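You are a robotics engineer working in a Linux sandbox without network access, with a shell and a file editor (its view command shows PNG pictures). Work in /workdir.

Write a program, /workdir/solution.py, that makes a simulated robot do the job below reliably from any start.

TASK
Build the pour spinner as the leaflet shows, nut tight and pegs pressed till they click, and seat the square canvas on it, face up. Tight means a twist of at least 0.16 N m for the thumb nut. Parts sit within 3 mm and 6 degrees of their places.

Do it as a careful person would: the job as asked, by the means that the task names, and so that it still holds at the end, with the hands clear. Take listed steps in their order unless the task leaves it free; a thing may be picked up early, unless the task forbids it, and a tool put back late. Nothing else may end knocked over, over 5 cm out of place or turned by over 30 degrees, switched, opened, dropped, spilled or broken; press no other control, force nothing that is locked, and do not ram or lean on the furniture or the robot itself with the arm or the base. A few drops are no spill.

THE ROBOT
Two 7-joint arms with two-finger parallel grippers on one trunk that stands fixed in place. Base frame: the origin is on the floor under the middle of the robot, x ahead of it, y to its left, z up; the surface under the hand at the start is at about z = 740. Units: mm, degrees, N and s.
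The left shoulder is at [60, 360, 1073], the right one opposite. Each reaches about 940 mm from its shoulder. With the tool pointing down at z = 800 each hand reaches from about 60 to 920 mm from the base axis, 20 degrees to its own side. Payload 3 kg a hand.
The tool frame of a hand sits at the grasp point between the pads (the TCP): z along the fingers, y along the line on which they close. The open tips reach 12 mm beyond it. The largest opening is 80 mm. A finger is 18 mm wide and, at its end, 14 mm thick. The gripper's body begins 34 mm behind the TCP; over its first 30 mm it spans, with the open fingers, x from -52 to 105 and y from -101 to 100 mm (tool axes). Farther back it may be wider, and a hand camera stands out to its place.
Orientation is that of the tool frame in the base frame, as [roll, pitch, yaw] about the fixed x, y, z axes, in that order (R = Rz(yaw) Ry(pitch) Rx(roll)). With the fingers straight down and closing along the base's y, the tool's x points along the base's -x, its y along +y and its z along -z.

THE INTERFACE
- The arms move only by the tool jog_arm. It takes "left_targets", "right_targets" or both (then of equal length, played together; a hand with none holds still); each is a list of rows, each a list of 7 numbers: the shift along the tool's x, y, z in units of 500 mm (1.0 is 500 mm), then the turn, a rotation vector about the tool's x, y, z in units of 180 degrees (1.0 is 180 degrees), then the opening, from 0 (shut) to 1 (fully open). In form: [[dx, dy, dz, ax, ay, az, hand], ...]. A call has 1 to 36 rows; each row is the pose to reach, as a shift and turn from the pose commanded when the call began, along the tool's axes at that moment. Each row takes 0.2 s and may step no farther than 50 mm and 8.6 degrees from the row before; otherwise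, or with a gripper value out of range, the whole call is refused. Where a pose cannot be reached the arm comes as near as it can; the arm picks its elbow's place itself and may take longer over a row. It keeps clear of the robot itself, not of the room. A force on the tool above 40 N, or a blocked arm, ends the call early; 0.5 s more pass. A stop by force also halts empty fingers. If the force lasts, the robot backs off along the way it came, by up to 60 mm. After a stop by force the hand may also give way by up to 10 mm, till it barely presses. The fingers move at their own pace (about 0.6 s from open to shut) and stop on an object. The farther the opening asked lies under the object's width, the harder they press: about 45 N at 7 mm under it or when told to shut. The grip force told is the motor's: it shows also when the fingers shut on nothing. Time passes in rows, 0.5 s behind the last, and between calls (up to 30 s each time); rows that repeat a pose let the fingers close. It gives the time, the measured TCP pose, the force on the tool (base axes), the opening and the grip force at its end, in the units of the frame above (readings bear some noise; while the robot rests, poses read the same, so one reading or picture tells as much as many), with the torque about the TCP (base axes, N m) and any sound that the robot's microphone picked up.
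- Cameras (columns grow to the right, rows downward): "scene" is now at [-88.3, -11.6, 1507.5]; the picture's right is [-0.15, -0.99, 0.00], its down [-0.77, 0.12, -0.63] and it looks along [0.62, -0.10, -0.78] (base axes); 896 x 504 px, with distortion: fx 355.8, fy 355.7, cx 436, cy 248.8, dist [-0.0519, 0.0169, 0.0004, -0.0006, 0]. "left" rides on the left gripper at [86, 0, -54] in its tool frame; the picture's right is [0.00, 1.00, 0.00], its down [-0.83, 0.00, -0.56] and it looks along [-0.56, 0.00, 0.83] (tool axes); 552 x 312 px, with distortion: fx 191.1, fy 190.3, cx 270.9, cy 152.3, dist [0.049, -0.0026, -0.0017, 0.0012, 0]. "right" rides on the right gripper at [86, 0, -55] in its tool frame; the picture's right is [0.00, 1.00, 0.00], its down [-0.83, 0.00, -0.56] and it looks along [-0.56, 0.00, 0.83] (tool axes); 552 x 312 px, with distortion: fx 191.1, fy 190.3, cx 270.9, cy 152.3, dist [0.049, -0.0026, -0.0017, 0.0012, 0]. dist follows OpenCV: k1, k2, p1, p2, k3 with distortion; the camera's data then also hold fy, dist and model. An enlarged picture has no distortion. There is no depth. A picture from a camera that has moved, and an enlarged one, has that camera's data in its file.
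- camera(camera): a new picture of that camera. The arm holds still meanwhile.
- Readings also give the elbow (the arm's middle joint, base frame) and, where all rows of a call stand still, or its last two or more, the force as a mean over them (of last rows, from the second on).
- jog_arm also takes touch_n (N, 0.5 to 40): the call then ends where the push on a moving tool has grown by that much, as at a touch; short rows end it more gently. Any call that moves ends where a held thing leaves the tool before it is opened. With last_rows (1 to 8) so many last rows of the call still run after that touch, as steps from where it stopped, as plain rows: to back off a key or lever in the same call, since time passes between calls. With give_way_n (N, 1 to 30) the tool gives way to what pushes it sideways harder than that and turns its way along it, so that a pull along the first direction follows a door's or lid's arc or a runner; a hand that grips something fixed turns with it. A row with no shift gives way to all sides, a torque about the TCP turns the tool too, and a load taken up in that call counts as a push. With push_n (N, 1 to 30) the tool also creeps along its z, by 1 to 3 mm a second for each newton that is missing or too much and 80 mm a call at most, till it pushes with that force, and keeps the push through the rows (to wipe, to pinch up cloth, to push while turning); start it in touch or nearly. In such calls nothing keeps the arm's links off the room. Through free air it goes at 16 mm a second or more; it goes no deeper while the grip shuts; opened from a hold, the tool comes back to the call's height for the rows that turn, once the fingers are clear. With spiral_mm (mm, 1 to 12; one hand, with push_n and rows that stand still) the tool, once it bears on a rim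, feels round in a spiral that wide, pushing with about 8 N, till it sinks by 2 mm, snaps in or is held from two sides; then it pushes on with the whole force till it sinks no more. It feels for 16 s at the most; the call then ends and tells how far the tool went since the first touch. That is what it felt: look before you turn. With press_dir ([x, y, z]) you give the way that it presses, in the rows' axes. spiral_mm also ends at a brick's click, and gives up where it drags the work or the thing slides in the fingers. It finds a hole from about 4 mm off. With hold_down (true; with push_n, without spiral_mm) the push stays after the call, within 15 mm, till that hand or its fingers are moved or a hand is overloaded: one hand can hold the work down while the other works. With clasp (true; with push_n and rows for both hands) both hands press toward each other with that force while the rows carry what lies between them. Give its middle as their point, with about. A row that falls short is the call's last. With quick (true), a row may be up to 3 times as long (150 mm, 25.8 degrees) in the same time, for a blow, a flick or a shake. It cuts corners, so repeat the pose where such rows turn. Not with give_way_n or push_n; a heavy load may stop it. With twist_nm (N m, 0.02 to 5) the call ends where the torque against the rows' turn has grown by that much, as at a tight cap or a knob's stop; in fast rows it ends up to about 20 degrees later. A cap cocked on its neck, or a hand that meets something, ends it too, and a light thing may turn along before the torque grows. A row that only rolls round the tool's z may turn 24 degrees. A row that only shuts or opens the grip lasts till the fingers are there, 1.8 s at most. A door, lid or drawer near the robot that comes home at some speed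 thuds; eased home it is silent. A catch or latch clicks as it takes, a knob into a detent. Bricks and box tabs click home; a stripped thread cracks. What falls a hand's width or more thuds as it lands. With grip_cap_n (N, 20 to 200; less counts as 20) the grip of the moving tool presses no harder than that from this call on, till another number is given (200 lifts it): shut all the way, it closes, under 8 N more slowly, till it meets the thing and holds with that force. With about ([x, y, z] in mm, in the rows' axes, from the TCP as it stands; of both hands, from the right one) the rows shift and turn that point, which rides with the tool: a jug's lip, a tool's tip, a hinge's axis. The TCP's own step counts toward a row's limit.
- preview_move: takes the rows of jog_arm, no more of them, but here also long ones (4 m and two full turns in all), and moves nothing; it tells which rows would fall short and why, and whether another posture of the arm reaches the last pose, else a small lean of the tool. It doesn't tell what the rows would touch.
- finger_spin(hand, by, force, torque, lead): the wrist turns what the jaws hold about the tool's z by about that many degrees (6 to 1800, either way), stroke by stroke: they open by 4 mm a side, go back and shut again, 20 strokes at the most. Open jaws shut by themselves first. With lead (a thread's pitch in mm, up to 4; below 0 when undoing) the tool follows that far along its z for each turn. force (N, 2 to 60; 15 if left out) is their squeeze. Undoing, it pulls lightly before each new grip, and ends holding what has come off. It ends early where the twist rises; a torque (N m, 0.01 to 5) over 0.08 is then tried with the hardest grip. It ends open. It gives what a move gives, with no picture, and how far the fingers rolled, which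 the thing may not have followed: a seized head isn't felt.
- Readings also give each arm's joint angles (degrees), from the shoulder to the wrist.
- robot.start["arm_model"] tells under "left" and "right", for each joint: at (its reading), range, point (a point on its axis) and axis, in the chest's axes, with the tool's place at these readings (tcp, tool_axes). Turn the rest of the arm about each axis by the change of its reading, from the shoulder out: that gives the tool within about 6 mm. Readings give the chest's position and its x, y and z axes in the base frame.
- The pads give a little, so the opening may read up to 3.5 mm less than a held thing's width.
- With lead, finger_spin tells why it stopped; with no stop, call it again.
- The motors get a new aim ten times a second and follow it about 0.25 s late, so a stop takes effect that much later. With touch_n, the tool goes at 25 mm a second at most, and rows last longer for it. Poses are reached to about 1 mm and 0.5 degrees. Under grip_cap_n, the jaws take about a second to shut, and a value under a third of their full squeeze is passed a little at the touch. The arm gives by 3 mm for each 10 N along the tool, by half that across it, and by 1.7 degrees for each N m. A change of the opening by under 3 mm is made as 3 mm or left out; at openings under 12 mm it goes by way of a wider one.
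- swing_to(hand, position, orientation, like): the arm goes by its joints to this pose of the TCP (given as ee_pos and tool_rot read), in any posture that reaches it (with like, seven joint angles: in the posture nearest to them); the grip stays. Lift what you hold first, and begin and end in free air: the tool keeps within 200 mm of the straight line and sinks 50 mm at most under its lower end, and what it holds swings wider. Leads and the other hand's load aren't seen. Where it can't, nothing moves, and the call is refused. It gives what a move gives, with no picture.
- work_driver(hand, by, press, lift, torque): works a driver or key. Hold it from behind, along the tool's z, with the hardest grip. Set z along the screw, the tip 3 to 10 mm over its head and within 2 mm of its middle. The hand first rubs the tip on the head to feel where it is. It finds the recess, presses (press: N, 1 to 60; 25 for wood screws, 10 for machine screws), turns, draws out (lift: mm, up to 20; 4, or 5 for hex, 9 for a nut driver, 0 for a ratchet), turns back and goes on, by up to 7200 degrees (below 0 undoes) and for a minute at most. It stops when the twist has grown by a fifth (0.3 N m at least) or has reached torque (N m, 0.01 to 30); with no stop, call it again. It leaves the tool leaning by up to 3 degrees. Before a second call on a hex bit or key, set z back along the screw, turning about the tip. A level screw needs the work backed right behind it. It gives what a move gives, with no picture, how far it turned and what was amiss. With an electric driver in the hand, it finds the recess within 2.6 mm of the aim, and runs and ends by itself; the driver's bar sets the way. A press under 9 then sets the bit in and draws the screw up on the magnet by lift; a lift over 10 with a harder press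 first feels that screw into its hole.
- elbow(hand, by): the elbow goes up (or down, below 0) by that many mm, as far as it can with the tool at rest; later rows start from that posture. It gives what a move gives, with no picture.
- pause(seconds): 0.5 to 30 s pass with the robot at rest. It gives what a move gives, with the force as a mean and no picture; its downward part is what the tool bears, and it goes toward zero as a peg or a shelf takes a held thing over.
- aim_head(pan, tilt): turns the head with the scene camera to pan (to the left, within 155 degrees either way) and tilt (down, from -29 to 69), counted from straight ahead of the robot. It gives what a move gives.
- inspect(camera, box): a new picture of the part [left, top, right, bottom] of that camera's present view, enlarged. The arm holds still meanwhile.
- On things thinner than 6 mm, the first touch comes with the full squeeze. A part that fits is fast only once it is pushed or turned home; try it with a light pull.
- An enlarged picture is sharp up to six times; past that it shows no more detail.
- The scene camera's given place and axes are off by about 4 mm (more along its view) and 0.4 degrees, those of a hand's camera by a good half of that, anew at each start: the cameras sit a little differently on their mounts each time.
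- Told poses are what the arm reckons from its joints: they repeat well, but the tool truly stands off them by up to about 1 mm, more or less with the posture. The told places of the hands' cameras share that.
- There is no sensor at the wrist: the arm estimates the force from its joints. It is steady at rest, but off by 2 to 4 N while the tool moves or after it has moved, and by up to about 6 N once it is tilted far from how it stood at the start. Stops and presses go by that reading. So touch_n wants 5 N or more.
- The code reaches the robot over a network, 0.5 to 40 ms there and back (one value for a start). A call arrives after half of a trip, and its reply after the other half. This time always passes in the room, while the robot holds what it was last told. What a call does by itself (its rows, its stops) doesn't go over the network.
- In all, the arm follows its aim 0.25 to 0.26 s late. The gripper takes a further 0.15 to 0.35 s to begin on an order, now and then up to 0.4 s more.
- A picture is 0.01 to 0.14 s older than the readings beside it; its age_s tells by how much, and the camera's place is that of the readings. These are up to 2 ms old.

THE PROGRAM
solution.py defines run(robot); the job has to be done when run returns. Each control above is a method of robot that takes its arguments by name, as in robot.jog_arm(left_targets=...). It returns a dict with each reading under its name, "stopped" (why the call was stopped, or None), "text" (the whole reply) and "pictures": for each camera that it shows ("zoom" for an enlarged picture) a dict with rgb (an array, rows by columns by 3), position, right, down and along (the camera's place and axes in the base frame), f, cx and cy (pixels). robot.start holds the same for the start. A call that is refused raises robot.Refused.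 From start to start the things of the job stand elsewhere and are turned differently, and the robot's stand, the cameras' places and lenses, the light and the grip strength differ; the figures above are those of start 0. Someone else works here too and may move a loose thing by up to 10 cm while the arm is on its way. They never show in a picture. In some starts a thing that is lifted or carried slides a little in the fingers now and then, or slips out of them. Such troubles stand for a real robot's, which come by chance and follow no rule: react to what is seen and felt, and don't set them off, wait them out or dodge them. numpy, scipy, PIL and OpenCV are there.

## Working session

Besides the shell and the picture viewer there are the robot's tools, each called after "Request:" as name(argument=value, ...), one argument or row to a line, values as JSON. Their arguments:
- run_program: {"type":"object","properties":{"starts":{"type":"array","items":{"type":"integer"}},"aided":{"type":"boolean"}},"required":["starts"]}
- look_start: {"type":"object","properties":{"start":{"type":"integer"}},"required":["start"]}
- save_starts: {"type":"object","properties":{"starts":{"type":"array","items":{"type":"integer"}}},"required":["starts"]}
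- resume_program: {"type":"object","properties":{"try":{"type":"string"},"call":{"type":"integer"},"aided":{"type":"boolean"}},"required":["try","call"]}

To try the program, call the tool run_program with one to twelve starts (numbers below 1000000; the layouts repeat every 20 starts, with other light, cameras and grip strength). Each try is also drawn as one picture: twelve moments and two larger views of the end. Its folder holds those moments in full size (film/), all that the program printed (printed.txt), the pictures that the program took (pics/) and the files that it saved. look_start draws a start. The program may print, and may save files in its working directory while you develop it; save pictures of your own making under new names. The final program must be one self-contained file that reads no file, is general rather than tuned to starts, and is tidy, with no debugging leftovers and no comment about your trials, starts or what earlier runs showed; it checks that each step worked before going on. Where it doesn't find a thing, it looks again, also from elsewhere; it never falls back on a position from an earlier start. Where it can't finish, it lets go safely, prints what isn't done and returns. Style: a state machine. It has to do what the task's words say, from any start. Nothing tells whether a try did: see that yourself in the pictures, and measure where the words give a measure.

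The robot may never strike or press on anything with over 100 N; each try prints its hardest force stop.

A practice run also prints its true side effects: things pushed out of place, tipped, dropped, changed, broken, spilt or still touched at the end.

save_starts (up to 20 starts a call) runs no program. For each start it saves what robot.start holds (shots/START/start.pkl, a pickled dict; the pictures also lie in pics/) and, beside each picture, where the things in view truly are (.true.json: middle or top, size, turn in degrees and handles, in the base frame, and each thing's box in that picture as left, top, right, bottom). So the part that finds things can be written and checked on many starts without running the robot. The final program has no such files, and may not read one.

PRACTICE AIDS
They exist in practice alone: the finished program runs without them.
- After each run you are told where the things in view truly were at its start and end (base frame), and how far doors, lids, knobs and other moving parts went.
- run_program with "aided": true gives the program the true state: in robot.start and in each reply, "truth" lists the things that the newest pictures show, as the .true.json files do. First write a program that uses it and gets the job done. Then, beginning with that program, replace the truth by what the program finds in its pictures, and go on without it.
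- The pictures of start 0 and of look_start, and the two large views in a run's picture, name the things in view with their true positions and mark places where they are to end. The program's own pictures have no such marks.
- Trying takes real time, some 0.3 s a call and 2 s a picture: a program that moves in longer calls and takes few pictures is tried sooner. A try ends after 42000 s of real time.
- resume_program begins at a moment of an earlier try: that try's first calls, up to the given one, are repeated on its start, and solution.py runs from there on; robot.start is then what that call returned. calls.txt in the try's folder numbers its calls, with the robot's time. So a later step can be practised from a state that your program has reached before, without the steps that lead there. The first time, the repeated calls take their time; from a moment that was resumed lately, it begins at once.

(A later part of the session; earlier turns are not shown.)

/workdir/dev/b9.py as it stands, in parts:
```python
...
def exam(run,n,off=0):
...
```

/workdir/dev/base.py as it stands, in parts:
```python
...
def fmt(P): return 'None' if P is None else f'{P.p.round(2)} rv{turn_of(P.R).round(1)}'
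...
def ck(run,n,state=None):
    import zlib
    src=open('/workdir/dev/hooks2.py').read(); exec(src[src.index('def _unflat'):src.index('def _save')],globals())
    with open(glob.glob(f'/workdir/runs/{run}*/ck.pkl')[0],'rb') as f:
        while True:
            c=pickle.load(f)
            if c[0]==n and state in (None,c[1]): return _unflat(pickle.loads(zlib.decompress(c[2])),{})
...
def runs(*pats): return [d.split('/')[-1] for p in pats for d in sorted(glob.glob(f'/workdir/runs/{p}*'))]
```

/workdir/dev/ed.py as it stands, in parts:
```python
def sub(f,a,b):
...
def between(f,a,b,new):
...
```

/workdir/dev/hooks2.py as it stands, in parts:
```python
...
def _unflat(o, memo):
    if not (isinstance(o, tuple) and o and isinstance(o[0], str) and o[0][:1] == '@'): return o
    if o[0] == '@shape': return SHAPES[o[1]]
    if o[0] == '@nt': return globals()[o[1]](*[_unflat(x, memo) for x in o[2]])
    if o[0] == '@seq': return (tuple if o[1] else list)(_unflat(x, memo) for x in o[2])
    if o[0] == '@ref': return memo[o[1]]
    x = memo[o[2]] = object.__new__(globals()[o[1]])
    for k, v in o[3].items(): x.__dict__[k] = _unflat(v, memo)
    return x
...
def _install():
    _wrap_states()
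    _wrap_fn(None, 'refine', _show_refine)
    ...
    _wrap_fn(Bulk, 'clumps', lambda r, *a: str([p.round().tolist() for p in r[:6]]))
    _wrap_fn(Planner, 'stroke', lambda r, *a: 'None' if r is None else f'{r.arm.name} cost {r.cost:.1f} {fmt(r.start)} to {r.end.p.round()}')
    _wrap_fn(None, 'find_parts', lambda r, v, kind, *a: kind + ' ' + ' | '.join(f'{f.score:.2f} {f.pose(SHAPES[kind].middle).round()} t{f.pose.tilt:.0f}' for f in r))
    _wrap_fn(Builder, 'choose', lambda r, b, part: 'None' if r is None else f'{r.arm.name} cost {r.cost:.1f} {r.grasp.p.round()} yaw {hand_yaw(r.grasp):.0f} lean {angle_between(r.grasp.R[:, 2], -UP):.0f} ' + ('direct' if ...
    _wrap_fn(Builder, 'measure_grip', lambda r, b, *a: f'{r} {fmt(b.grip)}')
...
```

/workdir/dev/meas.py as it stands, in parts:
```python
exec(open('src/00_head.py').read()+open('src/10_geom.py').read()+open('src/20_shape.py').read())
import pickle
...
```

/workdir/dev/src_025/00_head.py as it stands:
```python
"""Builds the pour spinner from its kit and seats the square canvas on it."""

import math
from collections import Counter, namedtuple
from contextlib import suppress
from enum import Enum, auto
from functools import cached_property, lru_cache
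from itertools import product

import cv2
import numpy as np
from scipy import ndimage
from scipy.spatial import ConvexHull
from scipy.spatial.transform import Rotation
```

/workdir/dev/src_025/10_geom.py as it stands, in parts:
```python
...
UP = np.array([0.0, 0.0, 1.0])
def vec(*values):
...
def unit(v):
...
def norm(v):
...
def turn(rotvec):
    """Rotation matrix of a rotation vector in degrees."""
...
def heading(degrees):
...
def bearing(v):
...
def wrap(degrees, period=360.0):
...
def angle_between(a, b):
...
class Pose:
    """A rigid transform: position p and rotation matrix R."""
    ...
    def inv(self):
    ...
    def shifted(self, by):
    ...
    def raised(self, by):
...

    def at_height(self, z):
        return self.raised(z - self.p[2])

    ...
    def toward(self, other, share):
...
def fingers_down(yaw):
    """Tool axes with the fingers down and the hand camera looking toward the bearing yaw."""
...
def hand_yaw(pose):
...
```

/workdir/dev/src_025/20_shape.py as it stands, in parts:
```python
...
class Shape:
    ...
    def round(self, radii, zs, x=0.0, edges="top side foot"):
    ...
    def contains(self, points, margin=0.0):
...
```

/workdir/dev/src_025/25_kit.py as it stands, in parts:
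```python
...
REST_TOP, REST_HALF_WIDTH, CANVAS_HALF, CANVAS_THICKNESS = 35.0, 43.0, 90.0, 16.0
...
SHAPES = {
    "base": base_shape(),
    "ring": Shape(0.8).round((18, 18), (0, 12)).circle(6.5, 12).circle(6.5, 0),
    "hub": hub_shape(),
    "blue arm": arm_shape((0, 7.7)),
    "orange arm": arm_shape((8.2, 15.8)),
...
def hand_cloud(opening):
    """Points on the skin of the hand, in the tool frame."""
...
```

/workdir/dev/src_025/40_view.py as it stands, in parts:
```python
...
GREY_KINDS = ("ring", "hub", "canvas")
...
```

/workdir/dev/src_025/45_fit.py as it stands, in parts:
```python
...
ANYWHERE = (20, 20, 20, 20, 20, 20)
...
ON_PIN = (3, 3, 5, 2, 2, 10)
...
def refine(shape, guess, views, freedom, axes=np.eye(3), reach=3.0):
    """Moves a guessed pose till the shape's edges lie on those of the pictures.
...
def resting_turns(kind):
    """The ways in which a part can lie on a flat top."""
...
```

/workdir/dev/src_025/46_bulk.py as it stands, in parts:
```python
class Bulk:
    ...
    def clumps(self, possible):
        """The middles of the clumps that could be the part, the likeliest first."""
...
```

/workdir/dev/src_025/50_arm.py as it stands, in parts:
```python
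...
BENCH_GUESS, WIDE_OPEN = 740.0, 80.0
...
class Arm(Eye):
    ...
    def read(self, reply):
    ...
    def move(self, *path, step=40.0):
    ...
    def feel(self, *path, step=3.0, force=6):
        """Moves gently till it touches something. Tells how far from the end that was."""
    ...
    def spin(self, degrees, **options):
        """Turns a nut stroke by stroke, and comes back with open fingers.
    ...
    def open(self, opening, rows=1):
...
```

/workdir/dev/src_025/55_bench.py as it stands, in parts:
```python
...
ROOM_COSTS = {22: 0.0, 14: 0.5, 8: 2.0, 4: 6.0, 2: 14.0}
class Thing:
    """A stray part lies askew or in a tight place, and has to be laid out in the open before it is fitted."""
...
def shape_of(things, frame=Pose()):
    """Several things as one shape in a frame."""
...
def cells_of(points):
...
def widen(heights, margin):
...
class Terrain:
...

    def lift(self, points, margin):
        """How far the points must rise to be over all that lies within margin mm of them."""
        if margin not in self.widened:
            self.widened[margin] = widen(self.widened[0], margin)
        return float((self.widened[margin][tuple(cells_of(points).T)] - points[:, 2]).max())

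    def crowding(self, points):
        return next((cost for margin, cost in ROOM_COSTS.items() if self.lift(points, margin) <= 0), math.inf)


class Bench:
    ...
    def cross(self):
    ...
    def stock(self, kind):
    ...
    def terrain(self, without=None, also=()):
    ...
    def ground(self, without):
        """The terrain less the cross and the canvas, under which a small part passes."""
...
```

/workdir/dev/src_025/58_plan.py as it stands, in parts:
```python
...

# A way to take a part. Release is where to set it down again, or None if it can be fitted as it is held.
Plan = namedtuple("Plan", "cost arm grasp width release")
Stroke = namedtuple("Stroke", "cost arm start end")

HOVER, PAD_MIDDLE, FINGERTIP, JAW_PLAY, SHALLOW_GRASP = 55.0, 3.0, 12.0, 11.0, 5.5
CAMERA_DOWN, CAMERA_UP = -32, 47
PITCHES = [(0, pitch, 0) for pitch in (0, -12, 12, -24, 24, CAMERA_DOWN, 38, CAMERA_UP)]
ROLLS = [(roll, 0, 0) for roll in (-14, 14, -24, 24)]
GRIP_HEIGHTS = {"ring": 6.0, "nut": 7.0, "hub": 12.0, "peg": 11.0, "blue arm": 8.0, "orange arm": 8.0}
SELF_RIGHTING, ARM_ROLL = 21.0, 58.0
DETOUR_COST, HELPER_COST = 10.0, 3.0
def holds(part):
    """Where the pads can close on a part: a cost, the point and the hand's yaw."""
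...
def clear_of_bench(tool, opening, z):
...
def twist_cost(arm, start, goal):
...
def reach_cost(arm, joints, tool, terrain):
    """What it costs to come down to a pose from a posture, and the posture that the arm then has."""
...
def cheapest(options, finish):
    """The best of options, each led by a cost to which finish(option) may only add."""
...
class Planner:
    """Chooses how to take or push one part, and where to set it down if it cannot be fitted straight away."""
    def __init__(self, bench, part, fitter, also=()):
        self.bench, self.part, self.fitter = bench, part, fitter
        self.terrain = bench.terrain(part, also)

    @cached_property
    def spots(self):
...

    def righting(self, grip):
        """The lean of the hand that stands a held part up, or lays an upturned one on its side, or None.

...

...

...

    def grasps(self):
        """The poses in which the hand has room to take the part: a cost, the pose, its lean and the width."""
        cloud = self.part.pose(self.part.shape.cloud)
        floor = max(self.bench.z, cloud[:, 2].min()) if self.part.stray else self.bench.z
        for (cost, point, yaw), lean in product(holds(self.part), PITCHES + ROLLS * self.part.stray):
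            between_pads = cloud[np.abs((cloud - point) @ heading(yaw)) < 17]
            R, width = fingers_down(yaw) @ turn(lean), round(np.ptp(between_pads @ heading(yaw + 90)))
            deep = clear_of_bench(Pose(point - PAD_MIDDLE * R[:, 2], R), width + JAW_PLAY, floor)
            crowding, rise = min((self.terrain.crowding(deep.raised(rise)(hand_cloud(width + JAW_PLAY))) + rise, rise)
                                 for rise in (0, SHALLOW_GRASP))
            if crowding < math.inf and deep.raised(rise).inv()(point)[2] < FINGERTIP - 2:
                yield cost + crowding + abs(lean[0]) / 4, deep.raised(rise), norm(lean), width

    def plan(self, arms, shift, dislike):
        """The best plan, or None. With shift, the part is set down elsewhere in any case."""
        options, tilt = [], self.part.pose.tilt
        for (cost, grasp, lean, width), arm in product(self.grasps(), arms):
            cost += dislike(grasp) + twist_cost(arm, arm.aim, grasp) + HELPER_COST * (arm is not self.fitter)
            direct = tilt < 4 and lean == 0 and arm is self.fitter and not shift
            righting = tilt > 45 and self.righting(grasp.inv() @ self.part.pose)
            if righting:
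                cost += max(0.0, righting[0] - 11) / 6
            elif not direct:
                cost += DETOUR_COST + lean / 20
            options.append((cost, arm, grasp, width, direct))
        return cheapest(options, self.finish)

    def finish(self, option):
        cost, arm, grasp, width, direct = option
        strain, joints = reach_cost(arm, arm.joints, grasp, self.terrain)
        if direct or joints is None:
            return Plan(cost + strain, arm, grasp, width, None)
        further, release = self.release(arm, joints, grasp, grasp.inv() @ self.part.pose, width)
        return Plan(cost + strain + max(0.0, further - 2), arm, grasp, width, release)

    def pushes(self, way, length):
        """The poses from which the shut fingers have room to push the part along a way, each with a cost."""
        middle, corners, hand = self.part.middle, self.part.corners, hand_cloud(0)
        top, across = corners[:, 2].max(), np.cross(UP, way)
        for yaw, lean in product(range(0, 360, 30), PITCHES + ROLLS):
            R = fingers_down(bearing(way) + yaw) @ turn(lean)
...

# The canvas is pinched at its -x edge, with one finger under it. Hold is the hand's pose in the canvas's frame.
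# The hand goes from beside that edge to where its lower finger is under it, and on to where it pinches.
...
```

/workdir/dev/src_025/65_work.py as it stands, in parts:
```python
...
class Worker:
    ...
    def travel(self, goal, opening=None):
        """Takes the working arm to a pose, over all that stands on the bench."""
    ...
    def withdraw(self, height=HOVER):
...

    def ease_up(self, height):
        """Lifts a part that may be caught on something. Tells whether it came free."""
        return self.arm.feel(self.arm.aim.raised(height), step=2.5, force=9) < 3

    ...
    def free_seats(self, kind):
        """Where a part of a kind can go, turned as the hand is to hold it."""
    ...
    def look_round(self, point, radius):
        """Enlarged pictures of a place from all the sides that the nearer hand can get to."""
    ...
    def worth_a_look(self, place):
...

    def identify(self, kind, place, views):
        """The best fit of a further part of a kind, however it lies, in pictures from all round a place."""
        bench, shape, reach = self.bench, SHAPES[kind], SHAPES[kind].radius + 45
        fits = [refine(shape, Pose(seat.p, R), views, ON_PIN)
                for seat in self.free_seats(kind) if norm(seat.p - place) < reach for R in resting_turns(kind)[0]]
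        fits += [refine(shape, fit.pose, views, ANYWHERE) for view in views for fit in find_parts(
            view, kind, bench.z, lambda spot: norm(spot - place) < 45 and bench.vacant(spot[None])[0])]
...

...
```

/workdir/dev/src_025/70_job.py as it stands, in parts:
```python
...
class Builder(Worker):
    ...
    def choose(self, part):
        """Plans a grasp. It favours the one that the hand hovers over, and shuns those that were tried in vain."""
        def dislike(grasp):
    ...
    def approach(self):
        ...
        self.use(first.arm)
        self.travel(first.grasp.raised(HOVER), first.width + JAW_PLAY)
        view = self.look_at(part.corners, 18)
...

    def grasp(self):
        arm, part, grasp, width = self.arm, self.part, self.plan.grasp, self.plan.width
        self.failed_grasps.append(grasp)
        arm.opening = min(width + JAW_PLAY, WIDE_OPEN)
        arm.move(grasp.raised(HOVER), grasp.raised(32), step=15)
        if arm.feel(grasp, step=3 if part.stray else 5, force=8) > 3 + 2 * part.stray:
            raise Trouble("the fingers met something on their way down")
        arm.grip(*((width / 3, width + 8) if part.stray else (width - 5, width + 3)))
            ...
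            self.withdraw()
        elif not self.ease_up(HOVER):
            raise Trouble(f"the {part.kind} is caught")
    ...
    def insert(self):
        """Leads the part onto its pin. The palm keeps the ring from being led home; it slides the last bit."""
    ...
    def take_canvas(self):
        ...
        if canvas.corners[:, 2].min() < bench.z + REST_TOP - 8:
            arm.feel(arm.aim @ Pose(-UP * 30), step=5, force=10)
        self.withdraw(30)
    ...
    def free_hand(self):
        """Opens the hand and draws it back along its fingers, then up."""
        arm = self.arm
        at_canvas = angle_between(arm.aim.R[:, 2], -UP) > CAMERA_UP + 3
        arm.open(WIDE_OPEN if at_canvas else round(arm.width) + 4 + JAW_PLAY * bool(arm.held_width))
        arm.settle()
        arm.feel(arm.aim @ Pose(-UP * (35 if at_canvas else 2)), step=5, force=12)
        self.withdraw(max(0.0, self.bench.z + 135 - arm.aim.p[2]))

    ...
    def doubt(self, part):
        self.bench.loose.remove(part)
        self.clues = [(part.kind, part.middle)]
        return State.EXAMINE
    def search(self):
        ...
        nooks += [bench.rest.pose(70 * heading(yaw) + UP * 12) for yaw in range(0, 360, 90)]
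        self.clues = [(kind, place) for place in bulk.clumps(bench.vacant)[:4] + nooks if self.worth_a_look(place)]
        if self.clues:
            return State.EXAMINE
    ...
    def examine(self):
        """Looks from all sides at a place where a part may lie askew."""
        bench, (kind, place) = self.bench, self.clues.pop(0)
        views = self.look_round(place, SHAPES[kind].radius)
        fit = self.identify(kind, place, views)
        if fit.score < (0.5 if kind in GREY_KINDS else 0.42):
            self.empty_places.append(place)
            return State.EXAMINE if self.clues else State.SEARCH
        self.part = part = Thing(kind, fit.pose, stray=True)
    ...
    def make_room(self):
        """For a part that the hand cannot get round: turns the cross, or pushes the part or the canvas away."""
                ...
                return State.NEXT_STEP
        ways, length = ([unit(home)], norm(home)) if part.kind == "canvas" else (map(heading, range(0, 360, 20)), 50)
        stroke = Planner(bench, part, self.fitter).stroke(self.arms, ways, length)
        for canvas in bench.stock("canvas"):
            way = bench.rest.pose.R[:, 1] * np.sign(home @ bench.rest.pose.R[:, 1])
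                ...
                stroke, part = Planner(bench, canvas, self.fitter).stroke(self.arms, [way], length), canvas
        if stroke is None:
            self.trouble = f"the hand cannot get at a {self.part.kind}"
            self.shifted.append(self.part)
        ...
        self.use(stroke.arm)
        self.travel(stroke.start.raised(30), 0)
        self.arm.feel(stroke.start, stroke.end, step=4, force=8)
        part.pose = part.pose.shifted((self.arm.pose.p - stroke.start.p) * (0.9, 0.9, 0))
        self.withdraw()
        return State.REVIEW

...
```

```bash
cd /workdir && cat > /tmp/e1.py <<'EOF'
exec(open('/workdir/dev/ed.py').read())
sub('10_geom.py','''    def at_height(self, z):''','''    def backed(self, by):
        return self.shifted(-by * self.R[:, 2])

    def at_height(self, z):''')
sub('58_plan.py','''# A way to take a part. Release is where to set it down again, or None if it can be fitted as it is held.
Plan = namedtuple("Plan", "cost arm grasp width release")
Stroke = namedtuple("Stroke", "cost arm start end")
''','''# Ways to take a part and to push it. Release is where to set it down again, or None if it can be fitted as held.
# Tuck is the last bit of the way in, which goes along the fingers, so that they get under what overhangs.
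Plan = namedtuple("Plan", "cost arm grasp tuck width release")
Stroke = namedtuple("Stroke", "cost arm start tuck end")
''')
sub('58_plan.py','''SELF_RIGHTING, ARM_ROLL''','''TUCKS, HEADROOM = (0, 30), REST_TOP - 3
SELF_RIGHTING, ARM_ROLL''')
sub('58_plan.py','''        self.terrain = bench.terrain(part, also)

''','''        self.terrain, self.ground = bench.terrain(part, also), bench.ground(part)

''')
sub('58_plan.py','''    def righting(self, grip):''','''    def crowding(self, tool, opening, tuck):
        hand = tool(hand_cloud(opening))
        cost = self.terrain.crowding(hand - tuck * tool.R[:, 2])
        if tuck and cost < math.inf:
            high = hand[:, 2] > self.bench.z + HEADROOM
            return 3 + max(cost, self.terrain.crowding(hand[high]), self.ground.crowding(hand))
        return cost

    def righting(self, grip):''')
between('58_plan.py','    def grasps(self):','# The canvas is pinched','''    def grasps(self):
        """The poses in which the hand has room to take the part: a cost, the pose, the tuck and the width."""
        cloud, stray = self.part.pose(self.part.shape.cloud), self.part.stray
        floor = max(self.bench.z, cloud[:, 2].min()) if stray else self.bench.z
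        for (cost, point, yaw), lean in product(holds(self.part), PITCHES + ROLLS * stray):
            between_pads = cloud[np.abs((cloud - point) @ heading(yaw)) < 17]
            R, width = fingers_down(yaw) @ turn(lean), round(np.ptp(between_pads @ heading(yaw + 90)))
            deep = clear_of_bench(Pose(point - PAD_MIDDLE * R[:, 2], R), width + JAW_PLAY, floor)
            crowding, rise, tuck = min((self.crowding(deep.raised(rise), width + JAW_PLAY, tuck) + rise, rise, tuck)
                                       for rise, tuck in product((0, SHALLOW_GRASP), TUCKS[:1 + stray]))
            if crowding < math.inf and deep.raised(rise).inv()(point)[2] < FINGERTIP - 2:
                yield cost + crowding + abs(lean[0]) / 4, deep.raised(rise), tuck, width

    def plan(self, arms, shift, dislike):
        """The best plan, or None. With shift, the part is set down elsewhere in any case."""
        options, tilt = [], self.part.pose.tilt
        for (cost, grasp, tuck, width), arm in product(self.grasps(), arms):
            cost += dislike(grasp) + twist_cost(arm, arm.aim, grasp) + HELPER_COST * (arm is not self.fitter)
            lean = 180 - grasp.tilt
            direct = tilt < 4 and lean < 1 and arm is self.fitter and not shift
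            righting = tilt > 45 and self.righting(grasp.inv() @ self.part.pose)
            if righting:
                cost += max(0.0, righting[0] - 11) / 6
            elif not direct:
                cost += DETOUR_COST + lean / 20
            options.append((cost, arm, grasp, tuck, width, direct))
        return cheapest(options, self.finish)

    def finish(self, option):
        cost, arm, grasp, tuck, width, direct = option
        strain, joints = reach_cost(arm, arm.joints, grasp, self.terrain)
        if direct or joints is None:
            return Plan(cost + strain, arm, grasp, tuck, width, None)
        further, release = self.release(arm, joints, grasp, grasp.inv() @ self.part.pose, width)
        return Plan(cost + strain + max(0.0, further - 2), arm, grasp, tuck, width, release)

    def behind(self, way):
        """The poses in which the shut fingers stand just behind the part, each with a cost."""
        part, hand, across = self.part, hand_cloud(0), np.cross(UP, way)
        cloud, everything = part.pose(part.shape.cloud), self.bench.terrain()
        for aside in (0, -0.22, 0.22):
            lane = part.middle + across * aside * np.ptp(cloud @ across)
            rear = cloud[np.abs((cloud - lane) @ across) < 14]
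            rear = rear[rear @ way < (rear @ way).min() + 10]
            lane += way * ((rear - lane) @ way).min() + UP * (rear[:, 2].mean() - lane[2])
            for yaw, lean in product(range(0, 360, 30), PITCHES + ROLLS):
                tool = Pose(lane, fingers_down(bearing(way) + yaw) @ turn(lean)).backed(FINGERTIP / 2)
                for rise in (0, SHALLOW_GRASP):
                    start = clear_of_bench(tool, 0, self.bench.z + 1).raised(rise)
                    low = start(hand)[(hand[:, 2] > -20) & (start(hand)[:, 2] < rear[:, 2].max() + 2)]
                    if low[:, 2].min(initial=math.inf) < rear[:, 2].max() - 6:
                        start = start.shifted(-way * (((low - lane) @ way).max() + 5))
                        if everything.lift(start(hand[hand[:, 2] < -30]), 0) <= 0:
                            yield 12 * abs(aside) + rise / 3 + norm(lean) / 20 + abs(wrap(yaw, 90)) / 20, start

    def stroke(self, arms, ways, length):
        """The best push, along one of the ways, that brings the part toward open bench; or None."""
        def finish(stroke):
            crowding = max(self.crowding(stroke.start.toward(stroke.end, k / 3), 0, stroke.tuck) for k in range(4))
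            strain = crowding < math.inf and sum(reach_cost(stroke.arm, stroke.arm.joints, pose, self.terrain)[0]
                                                 for pose in (stroke.start, stroke.end))
            return stroke._replace(cost=stroke.cost + crowding / 3 + strain)

        room, options = self.bench.room(self.terrain), []
        for way in ways:
            if all(self.ground.lift(self.part.corners + way * along, 0) < 5 for along in np.linspace(12, length, 4)):
                cramped = (80 - min(80, room[tuple(cells_of(np.array([self.part.middle + way * length]))[0])])) / 5
                options += [Stroke(cramped + cost + twist_cost(arm, arm.aim, start), arm, start, tuck,
                                   start.shifted(way * (length + 5)))
                            for (cost, start), tuck in product(self.behind(way), TUCKS)
                            if self.crowding(start, 0, tuck) < math.inf for arm in arms]
        return cheapest(options, finish)


''')
sub('55_bench.py','''    def lift(self, points, margin):
        """How far the points must rise to be over all that lies within margin mm of them."""
        if margin not in self.widened:
            self.widened[margin] = widen(self.widened[0], margin)
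        return float((self.widened[margin][tuple(cells_of(points).T)] - points[:, 2]).max())

    def crowding(self, points):
        return next((cost for margin, cost in ROOM_COSTS.items() if self.lift(points, margin) <= 0), math.inf)
''','''    def lift(self, points, margin):
        """How far the points must rise to be over all that lies within margin mm of them."""
        if margin not in self.widened:
            self.widened[margin] = widen(self.widened[0], margin)
        return float((self.widened[margin][tuple(cells_of(points).T)] - points[:, 2]).max())

    def crowding(self, points):
        margins = takewhile(lambda margin: self.lift(points, margin) <= 0, sorted(ROOM_COSTS))
        return min(map(ROOM_COSTS.get, margins), default=math.inf)
''')
sub('00_head.py','import product','import product, takewhile')
sub('65_work.py','''    def ease_up(self, height):
        """Lifts a part that may be caught on something. Tells whether it came free."""
        return self.arm.feel(self.arm.aim.raised(height), step=2.5, force=9) < 3''','''    def ease_up(self, height, tuck=0):
        """Lifts a part that may be caught on something. Tells whether it came free."""
        out = self.arm.aim.backed(tuck)
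        return self.arm.feel(out, out.raised(height), step=2.5, force=9) < 3''')
sub('70_job.py','''        self.travel(first.grasp.raised(HOVER), first.width + JAW_PLAY)''','''        self.travel(first.grasp.backed(first.tuck).raised(HOVER), first.width + JAW_PLAY)''')
sub('70_job.py','''        arm, part, grasp, width = self.arm, self.part, self.plan.grasp, self.plan.width
        self.failed_grasps.append(grasp)
        arm.opening = min(width + JAW_PLAY, WIDE_OPEN)
        arm.move(grasp.raised(HOVER), grasp.raised(32), step=15)
        if arm.feel(grasp, step''','''        arm, part, grasp, width = self.arm, self.part, self.plan.grasp, self.plan.width
        entry = grasp.backed(self.plan.tuck)
        self.failed_grasps.append(grasp)
        arm.opening = min(width + JAW_PLAY, WIDE_OPEN)
        arm.move(entry.raised(HOVER), entry.raised(32), step=15)
        if arm.feel(entry, grasp, step''')
sub('70_job.py','elif not self.ease_up(HOVER):','elif not self.ease_up(HOVER, self.plan.tuck):')
sub('70_job.py','arm.feel(arm.aim @ Pose(-UP * 30), step=5, force=10)','arm.feel(arm.aim.backed(30), step=5, force=10)')
sub('70_job.py','''        """Opens the hand and draws it back along its fingers, then up."""
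        arm = self.arm
        at_canvas = angle_between(arm.aim.R[:, 2], -UP) > CAMERA_UP + 3
''','''        """Opens the hand and draws it back along its fingers, if there is room for that, then up."""
        arm = self.arm
        at_canvas = isinstance(self.plan, Scoop) and arm.aim.tilt < 170
''')
sub('70_job.py','''        arm.feel(arm.aim @ Pose(-UP * (35 if at_canvas else 2)), step=5, force=12)
''','''        if self.bench.terrain(self.part).lift(arm.aim.backed(33)(hand_cloud(round(arm.width))), 0) < 3:
            arm.feel(arm.aim.backed(33), step=5, force=12)
''')
sub('70_job.py','''        self.travel(stroke.start.raised(30), 0)
        self.arm.feel(stroke.start, stroke.end, step=4, force=8)
        part.pose = part.pose.shifted((self.arm.pose.p - stroke.start.p) * (0.9, 0.9, 0))
        self.withdraw()
''','''        entry = stroke.start.backed(stroke.tuck)
        self.travel(entry.raised(30), 0)
        self.arm.feel(entry, stroke.start, stroke.end, step=4, force=8)
        part.pose = part.pose.shifted((self.arm.pose.p - stroke.start.p) * (0.88, 0.88, 0))
        self.ease_up(HOVER, stroke.tuck)
''')
sub('70_job.py','''        ways, length = ([unit(home)], norm(home)) if part.kind == "canvas" else (map(heading, range(0, 360, 20)), 50)
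        stroke = Planner(bench, part, self.fitter).stroke(self.arms, ways, length)
''','''        yaws, length = bench.rest.pose.yaw + np.arange(0, 360, 22.5), 50
        if part.kind == "canvas":
            yaws, length = bearing(home) + vec(0, -20, 20), norm(home)
        stroke = Planner(bench, part, self.fitter).stroke(self.arms, map(heading, yaws), length)
''')
sub('/workdir/dev/hooks2.py',"{fmt(r.start)} to","tuck {r.tuck} {fmt(r.start)} to")
sub('/workdir/dev/hooks2.py',"{r.grasp.p.round()} yaw","{r.grasp.p.round()} tuck {r.tuck} yaw")
sub('/workdir/dev/hooks2.py',"return globals()[o[1]](*[_unflat(x, memo) for x in o[2]])","""
        v = [_unflat(x, memo) for x in o[2]]
        if o[1] == 'Plan' and len(v) == 5: v.insert(3, 0)
        return globals()[o[1]](*v)""")
EOF
python3 /tmp/e1.py; cat > dev/d1.py <<'EOF'
exec(open('/workdir/dev/base.py').read())
def sp(p): return None if p is None else f'{p.arm.name} {p.cost:.1f} {p.grasp.p.round()} tuck {p.tuck} yaw {hand_yaw(p.grasp):.0f} lean {180-p.grasp.tilt:.0f} w {p.width}'
def ss(s): return None if s is None else f'{s.arm.name} {s.cost:.1f} {s.start.p.round()}->{s.end.p.round()} tuck {s.tuck} yaw {hand_yaw(s.start):.0f} lean {180-s.start.tilt:.0f}'
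if __name__=='__main__':
  for run,n in (('025_start102',206),('025_start102',254),('025_start102',288),('025_start102',525),('025_start84',479),('023_start68',955)):
    b=ck(run,n,'make_room') or ck(run,n,'take_canvas'); t=time.time(); part=b.part
    print(run,n,fmt(part.pose))
    if part.kind!='canvas': print('  ',sp(b.choose(part)),round(time.time()-t,1)); t=time.time()
    home=(b.bench.rest.pose.p-part.middle)*(1,1,0)
    yaws,length=(b.bench.rest.pose.yaw+np.arange(0,360,22.5),50) if part.kind!='canvas' else (bearing(home)+vec(0,-20,20),norm(home))
    print('  ',ss(Planner(b.bench,part,b.fitter).stroke(b.arms,map(heading,yaws),length)),round(time.time()-t,1))
EOF
python3 dev/d1.py
```

```text
025_start102 206 [ 573.63 -190.85  753.17] rv[-29.6 -86.3 -31.1]
   None 0.1
   None 2.0
025_start102 254 [ 558.01 -178.21  753.16] rv[ 37.8  82.7 -22.7]
   None 0.2
   left 15.1 [ 526. -190.  759.]->[ 580. -187.  759.] tuck 0 yaw -87 lean 0 2.9
025_start102 288 [ 519.86 -203.85  752.87] rv[-58.4  73.8 -49.5]
   right 28.7 [ 533. -194.  758.] tuck 30 yaw 97 lean 38 w 29 0.4
   right 18.9 [ 580. -196.  759.]->[ 525. -199.  759.] tuck 30 yaw 93 lean 38 2.4
025_start102 525 [ 519.87 -203.76  752.82] rv[-23.   87.4 -13.1]
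   right 39.5 [ 534. -196.  757.] tuck 30 yaw 96 lean 12 w 29 0.3
   right 22.9 [ 573. -193.  759.]->[ 518. -196.  759.] tuck 30 yaw 93 lean 12 2.2
025_start84 479 [ 696.27 -266.06  775.41] rv[  0.1  -0.2 -92.2]
   right 18.7 [ 783. -151.  789.]->[ 759. -183.  789.] tuck 0 yaw -37 lean 14 1.0Traceback (most recent call last):
  File "/workdir/dev/d1.py", line 6, in <module>
    b=ck(run,n,'make_room') or ck(run,n,'take_canvas'); t=time.time(); part=b.part
      ~~^^^^^^^^^^^^^^^^^^^
  File "<string>", line 43, in ck
EOFError: Ran out of input
```

```bash
cd /workdir && cat > /tmp/e2.py <<'EOF'
exec(open('/workdir/dev/ed.py').read())
sub('58_plan.py','''    def stroke(self, arms, ways, length):
        """The best push, along one of the ways, that brings the part toward open bench; or None."""''','''    def stroke(self, arms, yaws, lengths):
        """The best push, by one of the bearings and lengths, that brings the part toward open bench; or None."""''')
sub('58_plan.py','''        for way in ways:
            if all(self.ground.lift(self.part.corners + way * along, 0) < 5 for along in np.linspace(12, length, 4)):''','''        for way, length in product(map(heading, yaws), lengths):
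            if all(self.ground.lift(self.part.corners + way * along, 0) < 5 for along in np.arange(length, 8, -12)):''')
sub('58_plan.py','k / 3), 0, stroke.tuck) for k in range(4))','k / 8), 0, stroke.tuck) for k in range(9))')
between('70_job.py','        yaws, length = bench.rest','        if stroke is None:\n            self.trouble','''        yaws, lengths = bench.rest.pose.yaw + np.arange(0, 360, 22.5), (50, 110)
        if part.kind == "canvas":
            yaws, lengths = bearing(home) + vec(0, -20, 20), [norm(home)]
        stroke = Planner(bench, part, self.fitter).stroke(self.arms, yaws, lengths)
        for canvas in bench.stock("canvas"):
            way = bench.rest.pose.R[:, 1] * np.sign(home @ bench.rest.pose.R[:, 1])
            length = REST_HALF_WIDTH - 9 - (canvas.pose.p - bench.rest.pose.p) @ way
            if stroke is None and length > 6 and 0 < norm(part.middle - canvas.middle) < CANVAS_HALF + 60:
                stroke, part = Planner(bench, canvas, self.fitter).stroke(self.arms, [bearing(way)], [length]), canvas
''')
EOF
python3 /tmp/e2.py; cat > dev/d2.py <<'EOF'
# idealised Monte Carlo: part under the canvas
__name__='x'
exec(open('/workdir/dev/d1.py').read())
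import multiprocessing as mp
def one(a):
    run,seed=a; rng=np.random.default_rng(seed)
    want=(2,7)[seed%2]
    b=next(x for x in (f() for n,name,f in cks(run) if name=='approach') if x.step==want)
    B=b.bench; B.loose=B.stock('canvas')
    while True:
        side=rng.choice([-1,1,1,1])*np.sign(B.rest.pose.R[1,1] or 1); ax=1
        p=B.rest.pose((rng.uniform(-100,100),side*rng.uniform(54,100),12))
        R=turn(UP*rng.uniform(0,360))@turn((0,90,0)); part=Thing('peg',Pose(p-R@SHAPES['peg'].middle,R),True)
        if not shape_of(B.fixtures).contains(part.corners,.5).any(): break
    B.loose.append(part); b.part=part; acts=[]; q=B.rest.pose.inv()(p).round()
    b.turn_cross=lambda d:(B.spin(d),acts.append('turn'))
    b.use=lambda arm:setattr(b,'arm',arm); b.travel=lambda *a:None; b.ease_up=lambda *a:True
    for arm in b.arms:
        arm.feel=lambda *path,arm=arm,**k:(setattr(arm,'pose',path[-1]),acts.append(f"{'C' if path[-1].p[2]>B.z+36 else 'push'}{norm(path[-1].p-path[-2].p):.0f}{'t'*(norm(path[0].p-path[1].p)>1)}"))
    for k in range(7):
        pl=b.choose(part)
        if pl: return True,run[-2:],want,q[:2],acts,f'cost {pl.cost:.0f} tuck {pl.tuck}'
        m=b.moves; b.make_room()
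        if b.moves>m: break
    return False,run[-2:],want,q[:2],acts,B.rest.pose.inv()(part.middle).round()[:2],round(wrap(bearing(part.pose.R[:,2])-B.rest.pose.yaw,180)),seed
if True:
    import __main__; __main__.one=one; one.__module__='__main__'
    R=[r for r in runs('025_') if r[-3:] not in ('102','103')]
    jobs=[(r,10*i+k) for i,r in enumerate(R) for k in range(8)]
    with mp.Pool(mp.cpu_count()) as P: out=P.map(one,jobs,1)
    for o in out:
        if not o[0] or len(sys.argv)>1: print(*o)
    print(sum(o[0] for o in out),len(out))
EOF
nproc; time OMP_NUM_THREADS=1 python3 dev/d2.py all
```

```text
2
True 00 2 [63. 96.] ['C39'] cost 20 tuck 0
True 00 7 [90. 61.] ['C39'] cost 28 tuck 30
True 00 2 [-40.  91.] ['push115t'] cost 18 tuck 0
True 00 7 [-53.  91.] ['C39'] cost 24 tuck 0
True 00 2 [ 2. 99.] [] cost 40 tuck 30
True 00 7 [62. 78.] ['C39'] cost 38 tuck 0
True 00 2 [-31.  71.] ['C39', 'push115t'] cost 7 tuck 0
True 00 7 [79. 90.] ['C39'] cost 24 tuck 0
True 01 2 [-58.  92.] ['push115t'] cost 17 tuck 0
True 01 7 [ -0. -82.] ['push115t'] cost 36 tuck 30
False 01 2 [89. 63.] ['C39'] [89. 63.] 63 12
True 01 7 [71. 91.] ['C39'] cost 23 tuck 0
True 01 2 [-28. -86.] ['push115t'] cost 19 tuck 0
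True 01 7 [63. 70.] ['C39'] cost 31 tuck 30
True 01 2 [-91. -91.] [] cost 19 tuck 30
True 01 7 [-68.  80.] ['C39'] cost 16 tuck 30
True 82 2 [-8. 60.] ['C39'] cost 32 tuck 30
True 82 7 [21. 87.] ['C39'] cost 27 tuck 0
True 82 2 [-60.  58.] ['C39', 'push115t'] cost 15 tuck 0
True 82 7 [ 28. -60.] ['C39', 'push115t'] cost 24 tuck 0
True 82 2 [-19.  80.] ['C39'] cost 21 tuck 0
True 82 7 [-100.   64.] ['push55t'] cost 26 tuck 30
True 82 2 [63. 79.] ['C39'] cost 23 tuck 30
True 82 7 [-37. -60.] ['C39'] cost 28 tuck 30
True 83 2 [ 57. -94.] [] cost 25 tuck 30
True 83 7 [-86.  85.] [] cost 18 tuck 30
True 83 2 [14. 71.] ['C39'] cost 10 tuck 30
True 83 7 [14. 96.] ['push55t', 'C39'] cost 15 tuck 0
True 83 2 [ 74. -65.] ['C39'] cost 31 tuck 30
True 83 7 [ -8. -97.] ['push115t'] cost 21 tuck 0
True 83 2 [-20.  95.] ['push115t'] cost 12 tuck 30
True 83 7 [-36.  75.] ['C39'] cost 27 tuck 30
True 84 2 [39. 97.] ['C39'] cost 23 tuck 0
False 84 7 [54. 60.] ['C39'] [54. 60.] -58 41
True 84 2 [-12. -93.] ['push115t'] cost 12 tuck 30
True 84 7 [17. 64.] ['C39'] cost 37 tuck 0
True 84 2 [-48.  73.] ['C39'] cost 27 tuck 30
True 84 7 [ 6. 89.] ['turn', 'C39'] cost 22 tuck 0
True 84 2 [-85.  67.] ['C39'] cost 32 tuck 0
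True 84 7 [ 51. -75.] ['C39'] cost 34 tuck 30
True 85 2 [67. 79.] ['C39', 'push115'] cost 19 tuck 0
True 85 7 [-39.  66.] ['C39', 'push55'] cost 28 tuck 30
True 85 2 [15. 78.] ['C39'] cost 27 tuck 30
False 85 7 [44. 69.] ['C39'] [44. 69.] 7 53
False 85 2 [ 4. 58.] ['C39'] [ 4. 58.] 59 54
False 85 7 [74. 64.] ['C39'] [74. 64.] -67 55
True 85 2 [-97.  99.] [] cost 20 tuck 0
True 85 7 [ -6. -93.] [] cost 45 tuck 30
True 86 2 [-95. -57.] ['C39'] cost 27 tuck 30
True 86 7 [54. 85.] ['C39'] cost 17 tuck 0
True 86 2 [50. 90.] ['push55t'] cost 23 tuck 0
True 86 7 [98. 63.] ['C39'] cost 27 tuck 30
True 86 2 [72. 58.] ['C39'] cost 32 tuck 30
True 86 7 [  4. -71.] ['C39'] cost 20 tuck 0
True 86 2 [39. 57.] ['C39', 'push115t'] cost 17 tuck 0
True 86 7 [-75.  78.] ['C39'] cost 12 tuck 30
True 87 2 [45. 69.] ['C39'] cost 29 tuck 30
True 87 7 [ 6. 89.] ['push115t'] cost 26 tuck 30
True 87 2 [-99.  65.] ['C39'] cost 23 tuck 30
True 87 7 [-39.  66.] ['C39'] cost 32 tuck 30
True 87 2 [  4. -85.] ['push115t'] cost 24 tuck 0
True 87 7 [-69.  85.] [] cost 47 tuck 30
True 87 2 [97. 85.] [] cost 23 tuck 0
True 87 7 [ 10. -65.] ['C39'] cost 26 tuck 30
True 88 2 [-96.  56.] ['C39'] cost 27 tuck 30
True 88 7 [-58. -96.] [] cost 42 tuck 30
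True 88 2 [71. 64.] ['C39'] cost 31 tuck 30
True 88 7 [-91.  83.] ['turn', 'C39'] cost 22 tuck 0
True 88 2 [80. 88.] [] cost 28 tuck 30
True 88 7 [-6. 75.] ['C39'] cost 28 tuck 30
True 88 2 [-65.  82.] ['C39'] cost 24 tuck 0
True 88 7 [57. 62.] ['C39', 'push115t'] cost 22 tuck 0
True 89 2 [36. 78.] ['C39'] cost 29 tuck 30
True 89 7 [82. 92.] [] cost 35 tuck 30
True 89 2 [-85.  70.] ['C39'] cost 13 tuck 30
True 89 7 [ 9. 75.] ['C39'] cost 32 tuck 30
True 89 2 [ 58. -87.] [] cost 34 tuck 30
True 89 7 [83. 64.] ['C39', 'push55t'] cost 24 tuck 0
True 89 2 [47. 79.] ['C39'] cost 24 tuck 0
True 89 7 [-14. -78.] ['C39'] cost 26 tuck 30
75 80
real	7m5.103s
user	13m59.517s
sys	0m1.493s
```

```bash
cd /workdir && cat dev/c2.py; cat > /tmp/e3.py <<'EOF'
exec(open('/workdir/dev/ed.py').read())
sub('65_work.py','''    def identify(self, kind, place, views):
        """The best fit of a further part of a kind, however it lies, in pictures from all round a place."""
        bench, shape, reach = self.bench, SHAPES[kind], SHAPES[kind].radius + 45
        fits = [refine(shape, Pose(seat.p, R), views, ON_PIN)
                for seat in self.free_seats(kind) if norm(seat.p - place) < reach for R in resting_turns(kind)[0]]
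''','''    def identify(self, clue, views):
        """The best fit of a suspected part, however it lies, in pictures from all round it."""
        bench, kind, shape, place, reach = self.bench, clue.kind, clue.shape, clue.middle, clue.shape.radius + 45
        fits = [refine(shape, clue.pose, views, ANYWHERE)]
        fits += [refine(shape, Pose(seat.p, R), views, ON_PIN)
                 for seat in self.free_seats(kind) if norm(seat.p - place) < reach for R in resting_turns(kind)[0]]
''')
sub('70_job.py','self.clues = [(part.kind, part.middle)]','self.clues = [part]')
sub('70_job.py','''        self.clues = [(kind, place) for place in bulk.clumps(bench.vacant)[:4] + nooks if self.worth_a_look(place)]
''','''        self.clues = [Thing(kind, Pose(place - SHAPES[kind].middle))
                      for place in bulk.clumps(bench.vacant)[:4] + nooks if self.worth_a_look(place)]
''')
sub('70_job.py','''        bench, (kind, place) = self.bench, self.clues.pop(0)
        views = self.look_round(place, SHAPES[kind].radius)
        fit = self.identify(kind, place, views)
        if fit.score < (0.5 if kind in GREY_KINDS else 0.42):
            self.empty_places.append(place)
''','''        bench, clue = self.bench, self.clues.pop(0)
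        views = self.look_round(clue.middle, clue.shape.radius)
        kind, fit = clue.kind, self.identify(clue, views)
        if fit.score < (0.5 if kind in GREY_KINDS else 0.42):
            self.empty_places.append(clue.middle)
''')
EOF
python3 /tmp/e3.py
```

```text
__name__='x'
exec(open('/workdir/dev/b9.py').read())
CASES=[('020_start20',428),('022_start62',110),('022_start62',144),('022_start62',179),('022_start62',279),('022_start62',415),('022_start63',54),('022_start63',261),('022_start64',283),('022_start66',618),('022_start68',55),('022_start68',480),('022_start69',55)]
def cases(CASES=CASES):
    for run,n in CASES:
        off=270*(run[:3]=='020')
        b,V,_=exam(run,n,off); C=_c[run]; T={}
        for name,kw,r in C[n-off+1:n-off+24]:
            if name=='inspect' and kw['camera']!='scene': T.update({tuple(t['centre']):t for t in r['truth']})
        b.bench.loose=b.bench.stock('canvas')
        for t in T.values():
            k=next((k for k,v in NAMES.items() if v==t['name']),None); c=vec(*t['centre'])
            if k and k!='canvas' and sum(v.inside(v.project(c),15) for v in V)>=4 and not any(norm(f.middle-c)<8 for f in b.bench.fitted):
                yield run,n,b,V,k,t
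def test(CASES=CASES):
    for run,n,b,V,k,t in cases(CASES):
        c=vec(*t['centre']); place=c+(6,-5,3); radius=SHAPES[k].radius; t0=time.time()
        fit=b.identify(k,place,V); cl=[]
        print(run,n,k,len(cl),'s=%.2f'%fit.score, fit.pose and ('err',(fit.pose(SHAPES[k].middle)-c).round(1),'tilt %.0f'%fit.pose.tilt,t['tilt']),'%.1fs'%(time.time()-t0),flush=True)
if len(sys.argv)>1: test()
```

```bash
cd /workdir && cat dev/b9.py | head -20; sed -i 's/fit=b.identify(k,place,V)/fit=b.identify(Thing(k,Pose(place-SHAPES[k].middle)),V)/' dev/c2.py; cat > dev/d3.py <<'EOF'
__name__='x'
exec(open('/workdir/dev/b9.py').read())
for n in (88,123,138,155,172,189,239,273):
    b,V,_=exam('025_start102',n,0)
    k,place=b.clues[0] if b.clues else _
    clue=b.part if n in (88,273) else Thing(k,Pose(place-SHAPES[k].middle))
    f=b.identify(clue,V); print(n,len(V),place.round(),round(f.score,2),f.edges,f.pose and (f.pose(clue.shape.middle).round(),f.pose.R[:,2].round(2)))
EOF
python3 dev/d3.py
```

```text
exec(open('/workdir/dev/base.py').read())
import re
NAMES={'ring':'thrust ring','hub':'slotted hub','blue arm':'blue spinner arm','orange arm':'orange spinner arm','nut':'thumb nut','peg':'canvas peg','canvas':'square canvas'}
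_c={}
def exam(run,n,off=0):
    if run not in _c: _c.clear(); _c[run]=calls(run)
    C=_c[run]; b=ck(run,n,'examine'); L=open(glob.glob(f'/workdir/runs/{run}*/dev.txt')[0]).read()
    e=int(re.search(r'\[%d\] == examine.*?\[(\d+)\]    clumps'%n,L,re.S)[1]); views=[]; T={}
    for k in range(n+1,e+1):
        name,kw,r=C[k-off]
        for A in b.arms:
            if A.name+'_ee_pos' in r: A.read(r)
            if kw.get('camera')==A.name:
                v=A.view_of(r['pictures']['zoom']); v.cover.add(shape_of(b.bench.fitted),Pose(),edges=False); views.append(v)
                T.update({tuple(t['centre']):t for t in r['truth'] if t['name']==NAMES[b.clues[0][0]]})
    return b,views,list(T.values())
if __name__=='__main__':
    ims=[]
    for run,n in (('022_start63',54),('022_start62',230),('022_start62',144)):
        b,V,T=exam(run,n); k=b.clues[0][0]; print(k,b.clues[0][1],[(t['centre'],t['yaw'],t['tilt']) for t in T])
88 5 [ 569. -187.  754.] 0.2 1250 (array([ 569., -187.,  753.]), array([ 0.78, -0.63,  0.  ]))
123 5 [674.  21. 810.] 0.16 1308 (array([674.,  22., 823.]), array([-0.,  0.,  1.]))
138 5 [681. -41. 762.] 0.11 1249 (array([680., -42., 762.]), array([0.02, 0.05, 1.  ]))
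155 5 [611.  29. 762.] 0.11 1256 (array([611.,  28., 761.]), array([-0.06,  0.08,  0.99]))
172 5 [541. -41. 762.] 0.16 1308 (array([542., -41., 763.]), array([-0.01, -0.02,  1.  ]))
189 5 [ 611. -111.  762.] 0.46 777 (array([ 562., -182.,  753.]), array([-0.78,  0.63,  0.  ]))
239 5 [ 611. -111.  762.] 0.91 787 (array([ 569., -187.,  753.]), array([ 0.78, -0.63, -0.  ]))
273 5 [ 532. -203.  754.] 0.5 1252 (array([ 534., -202.,  753.]), array([ 0.99,  0.11, -0.  ]))
```

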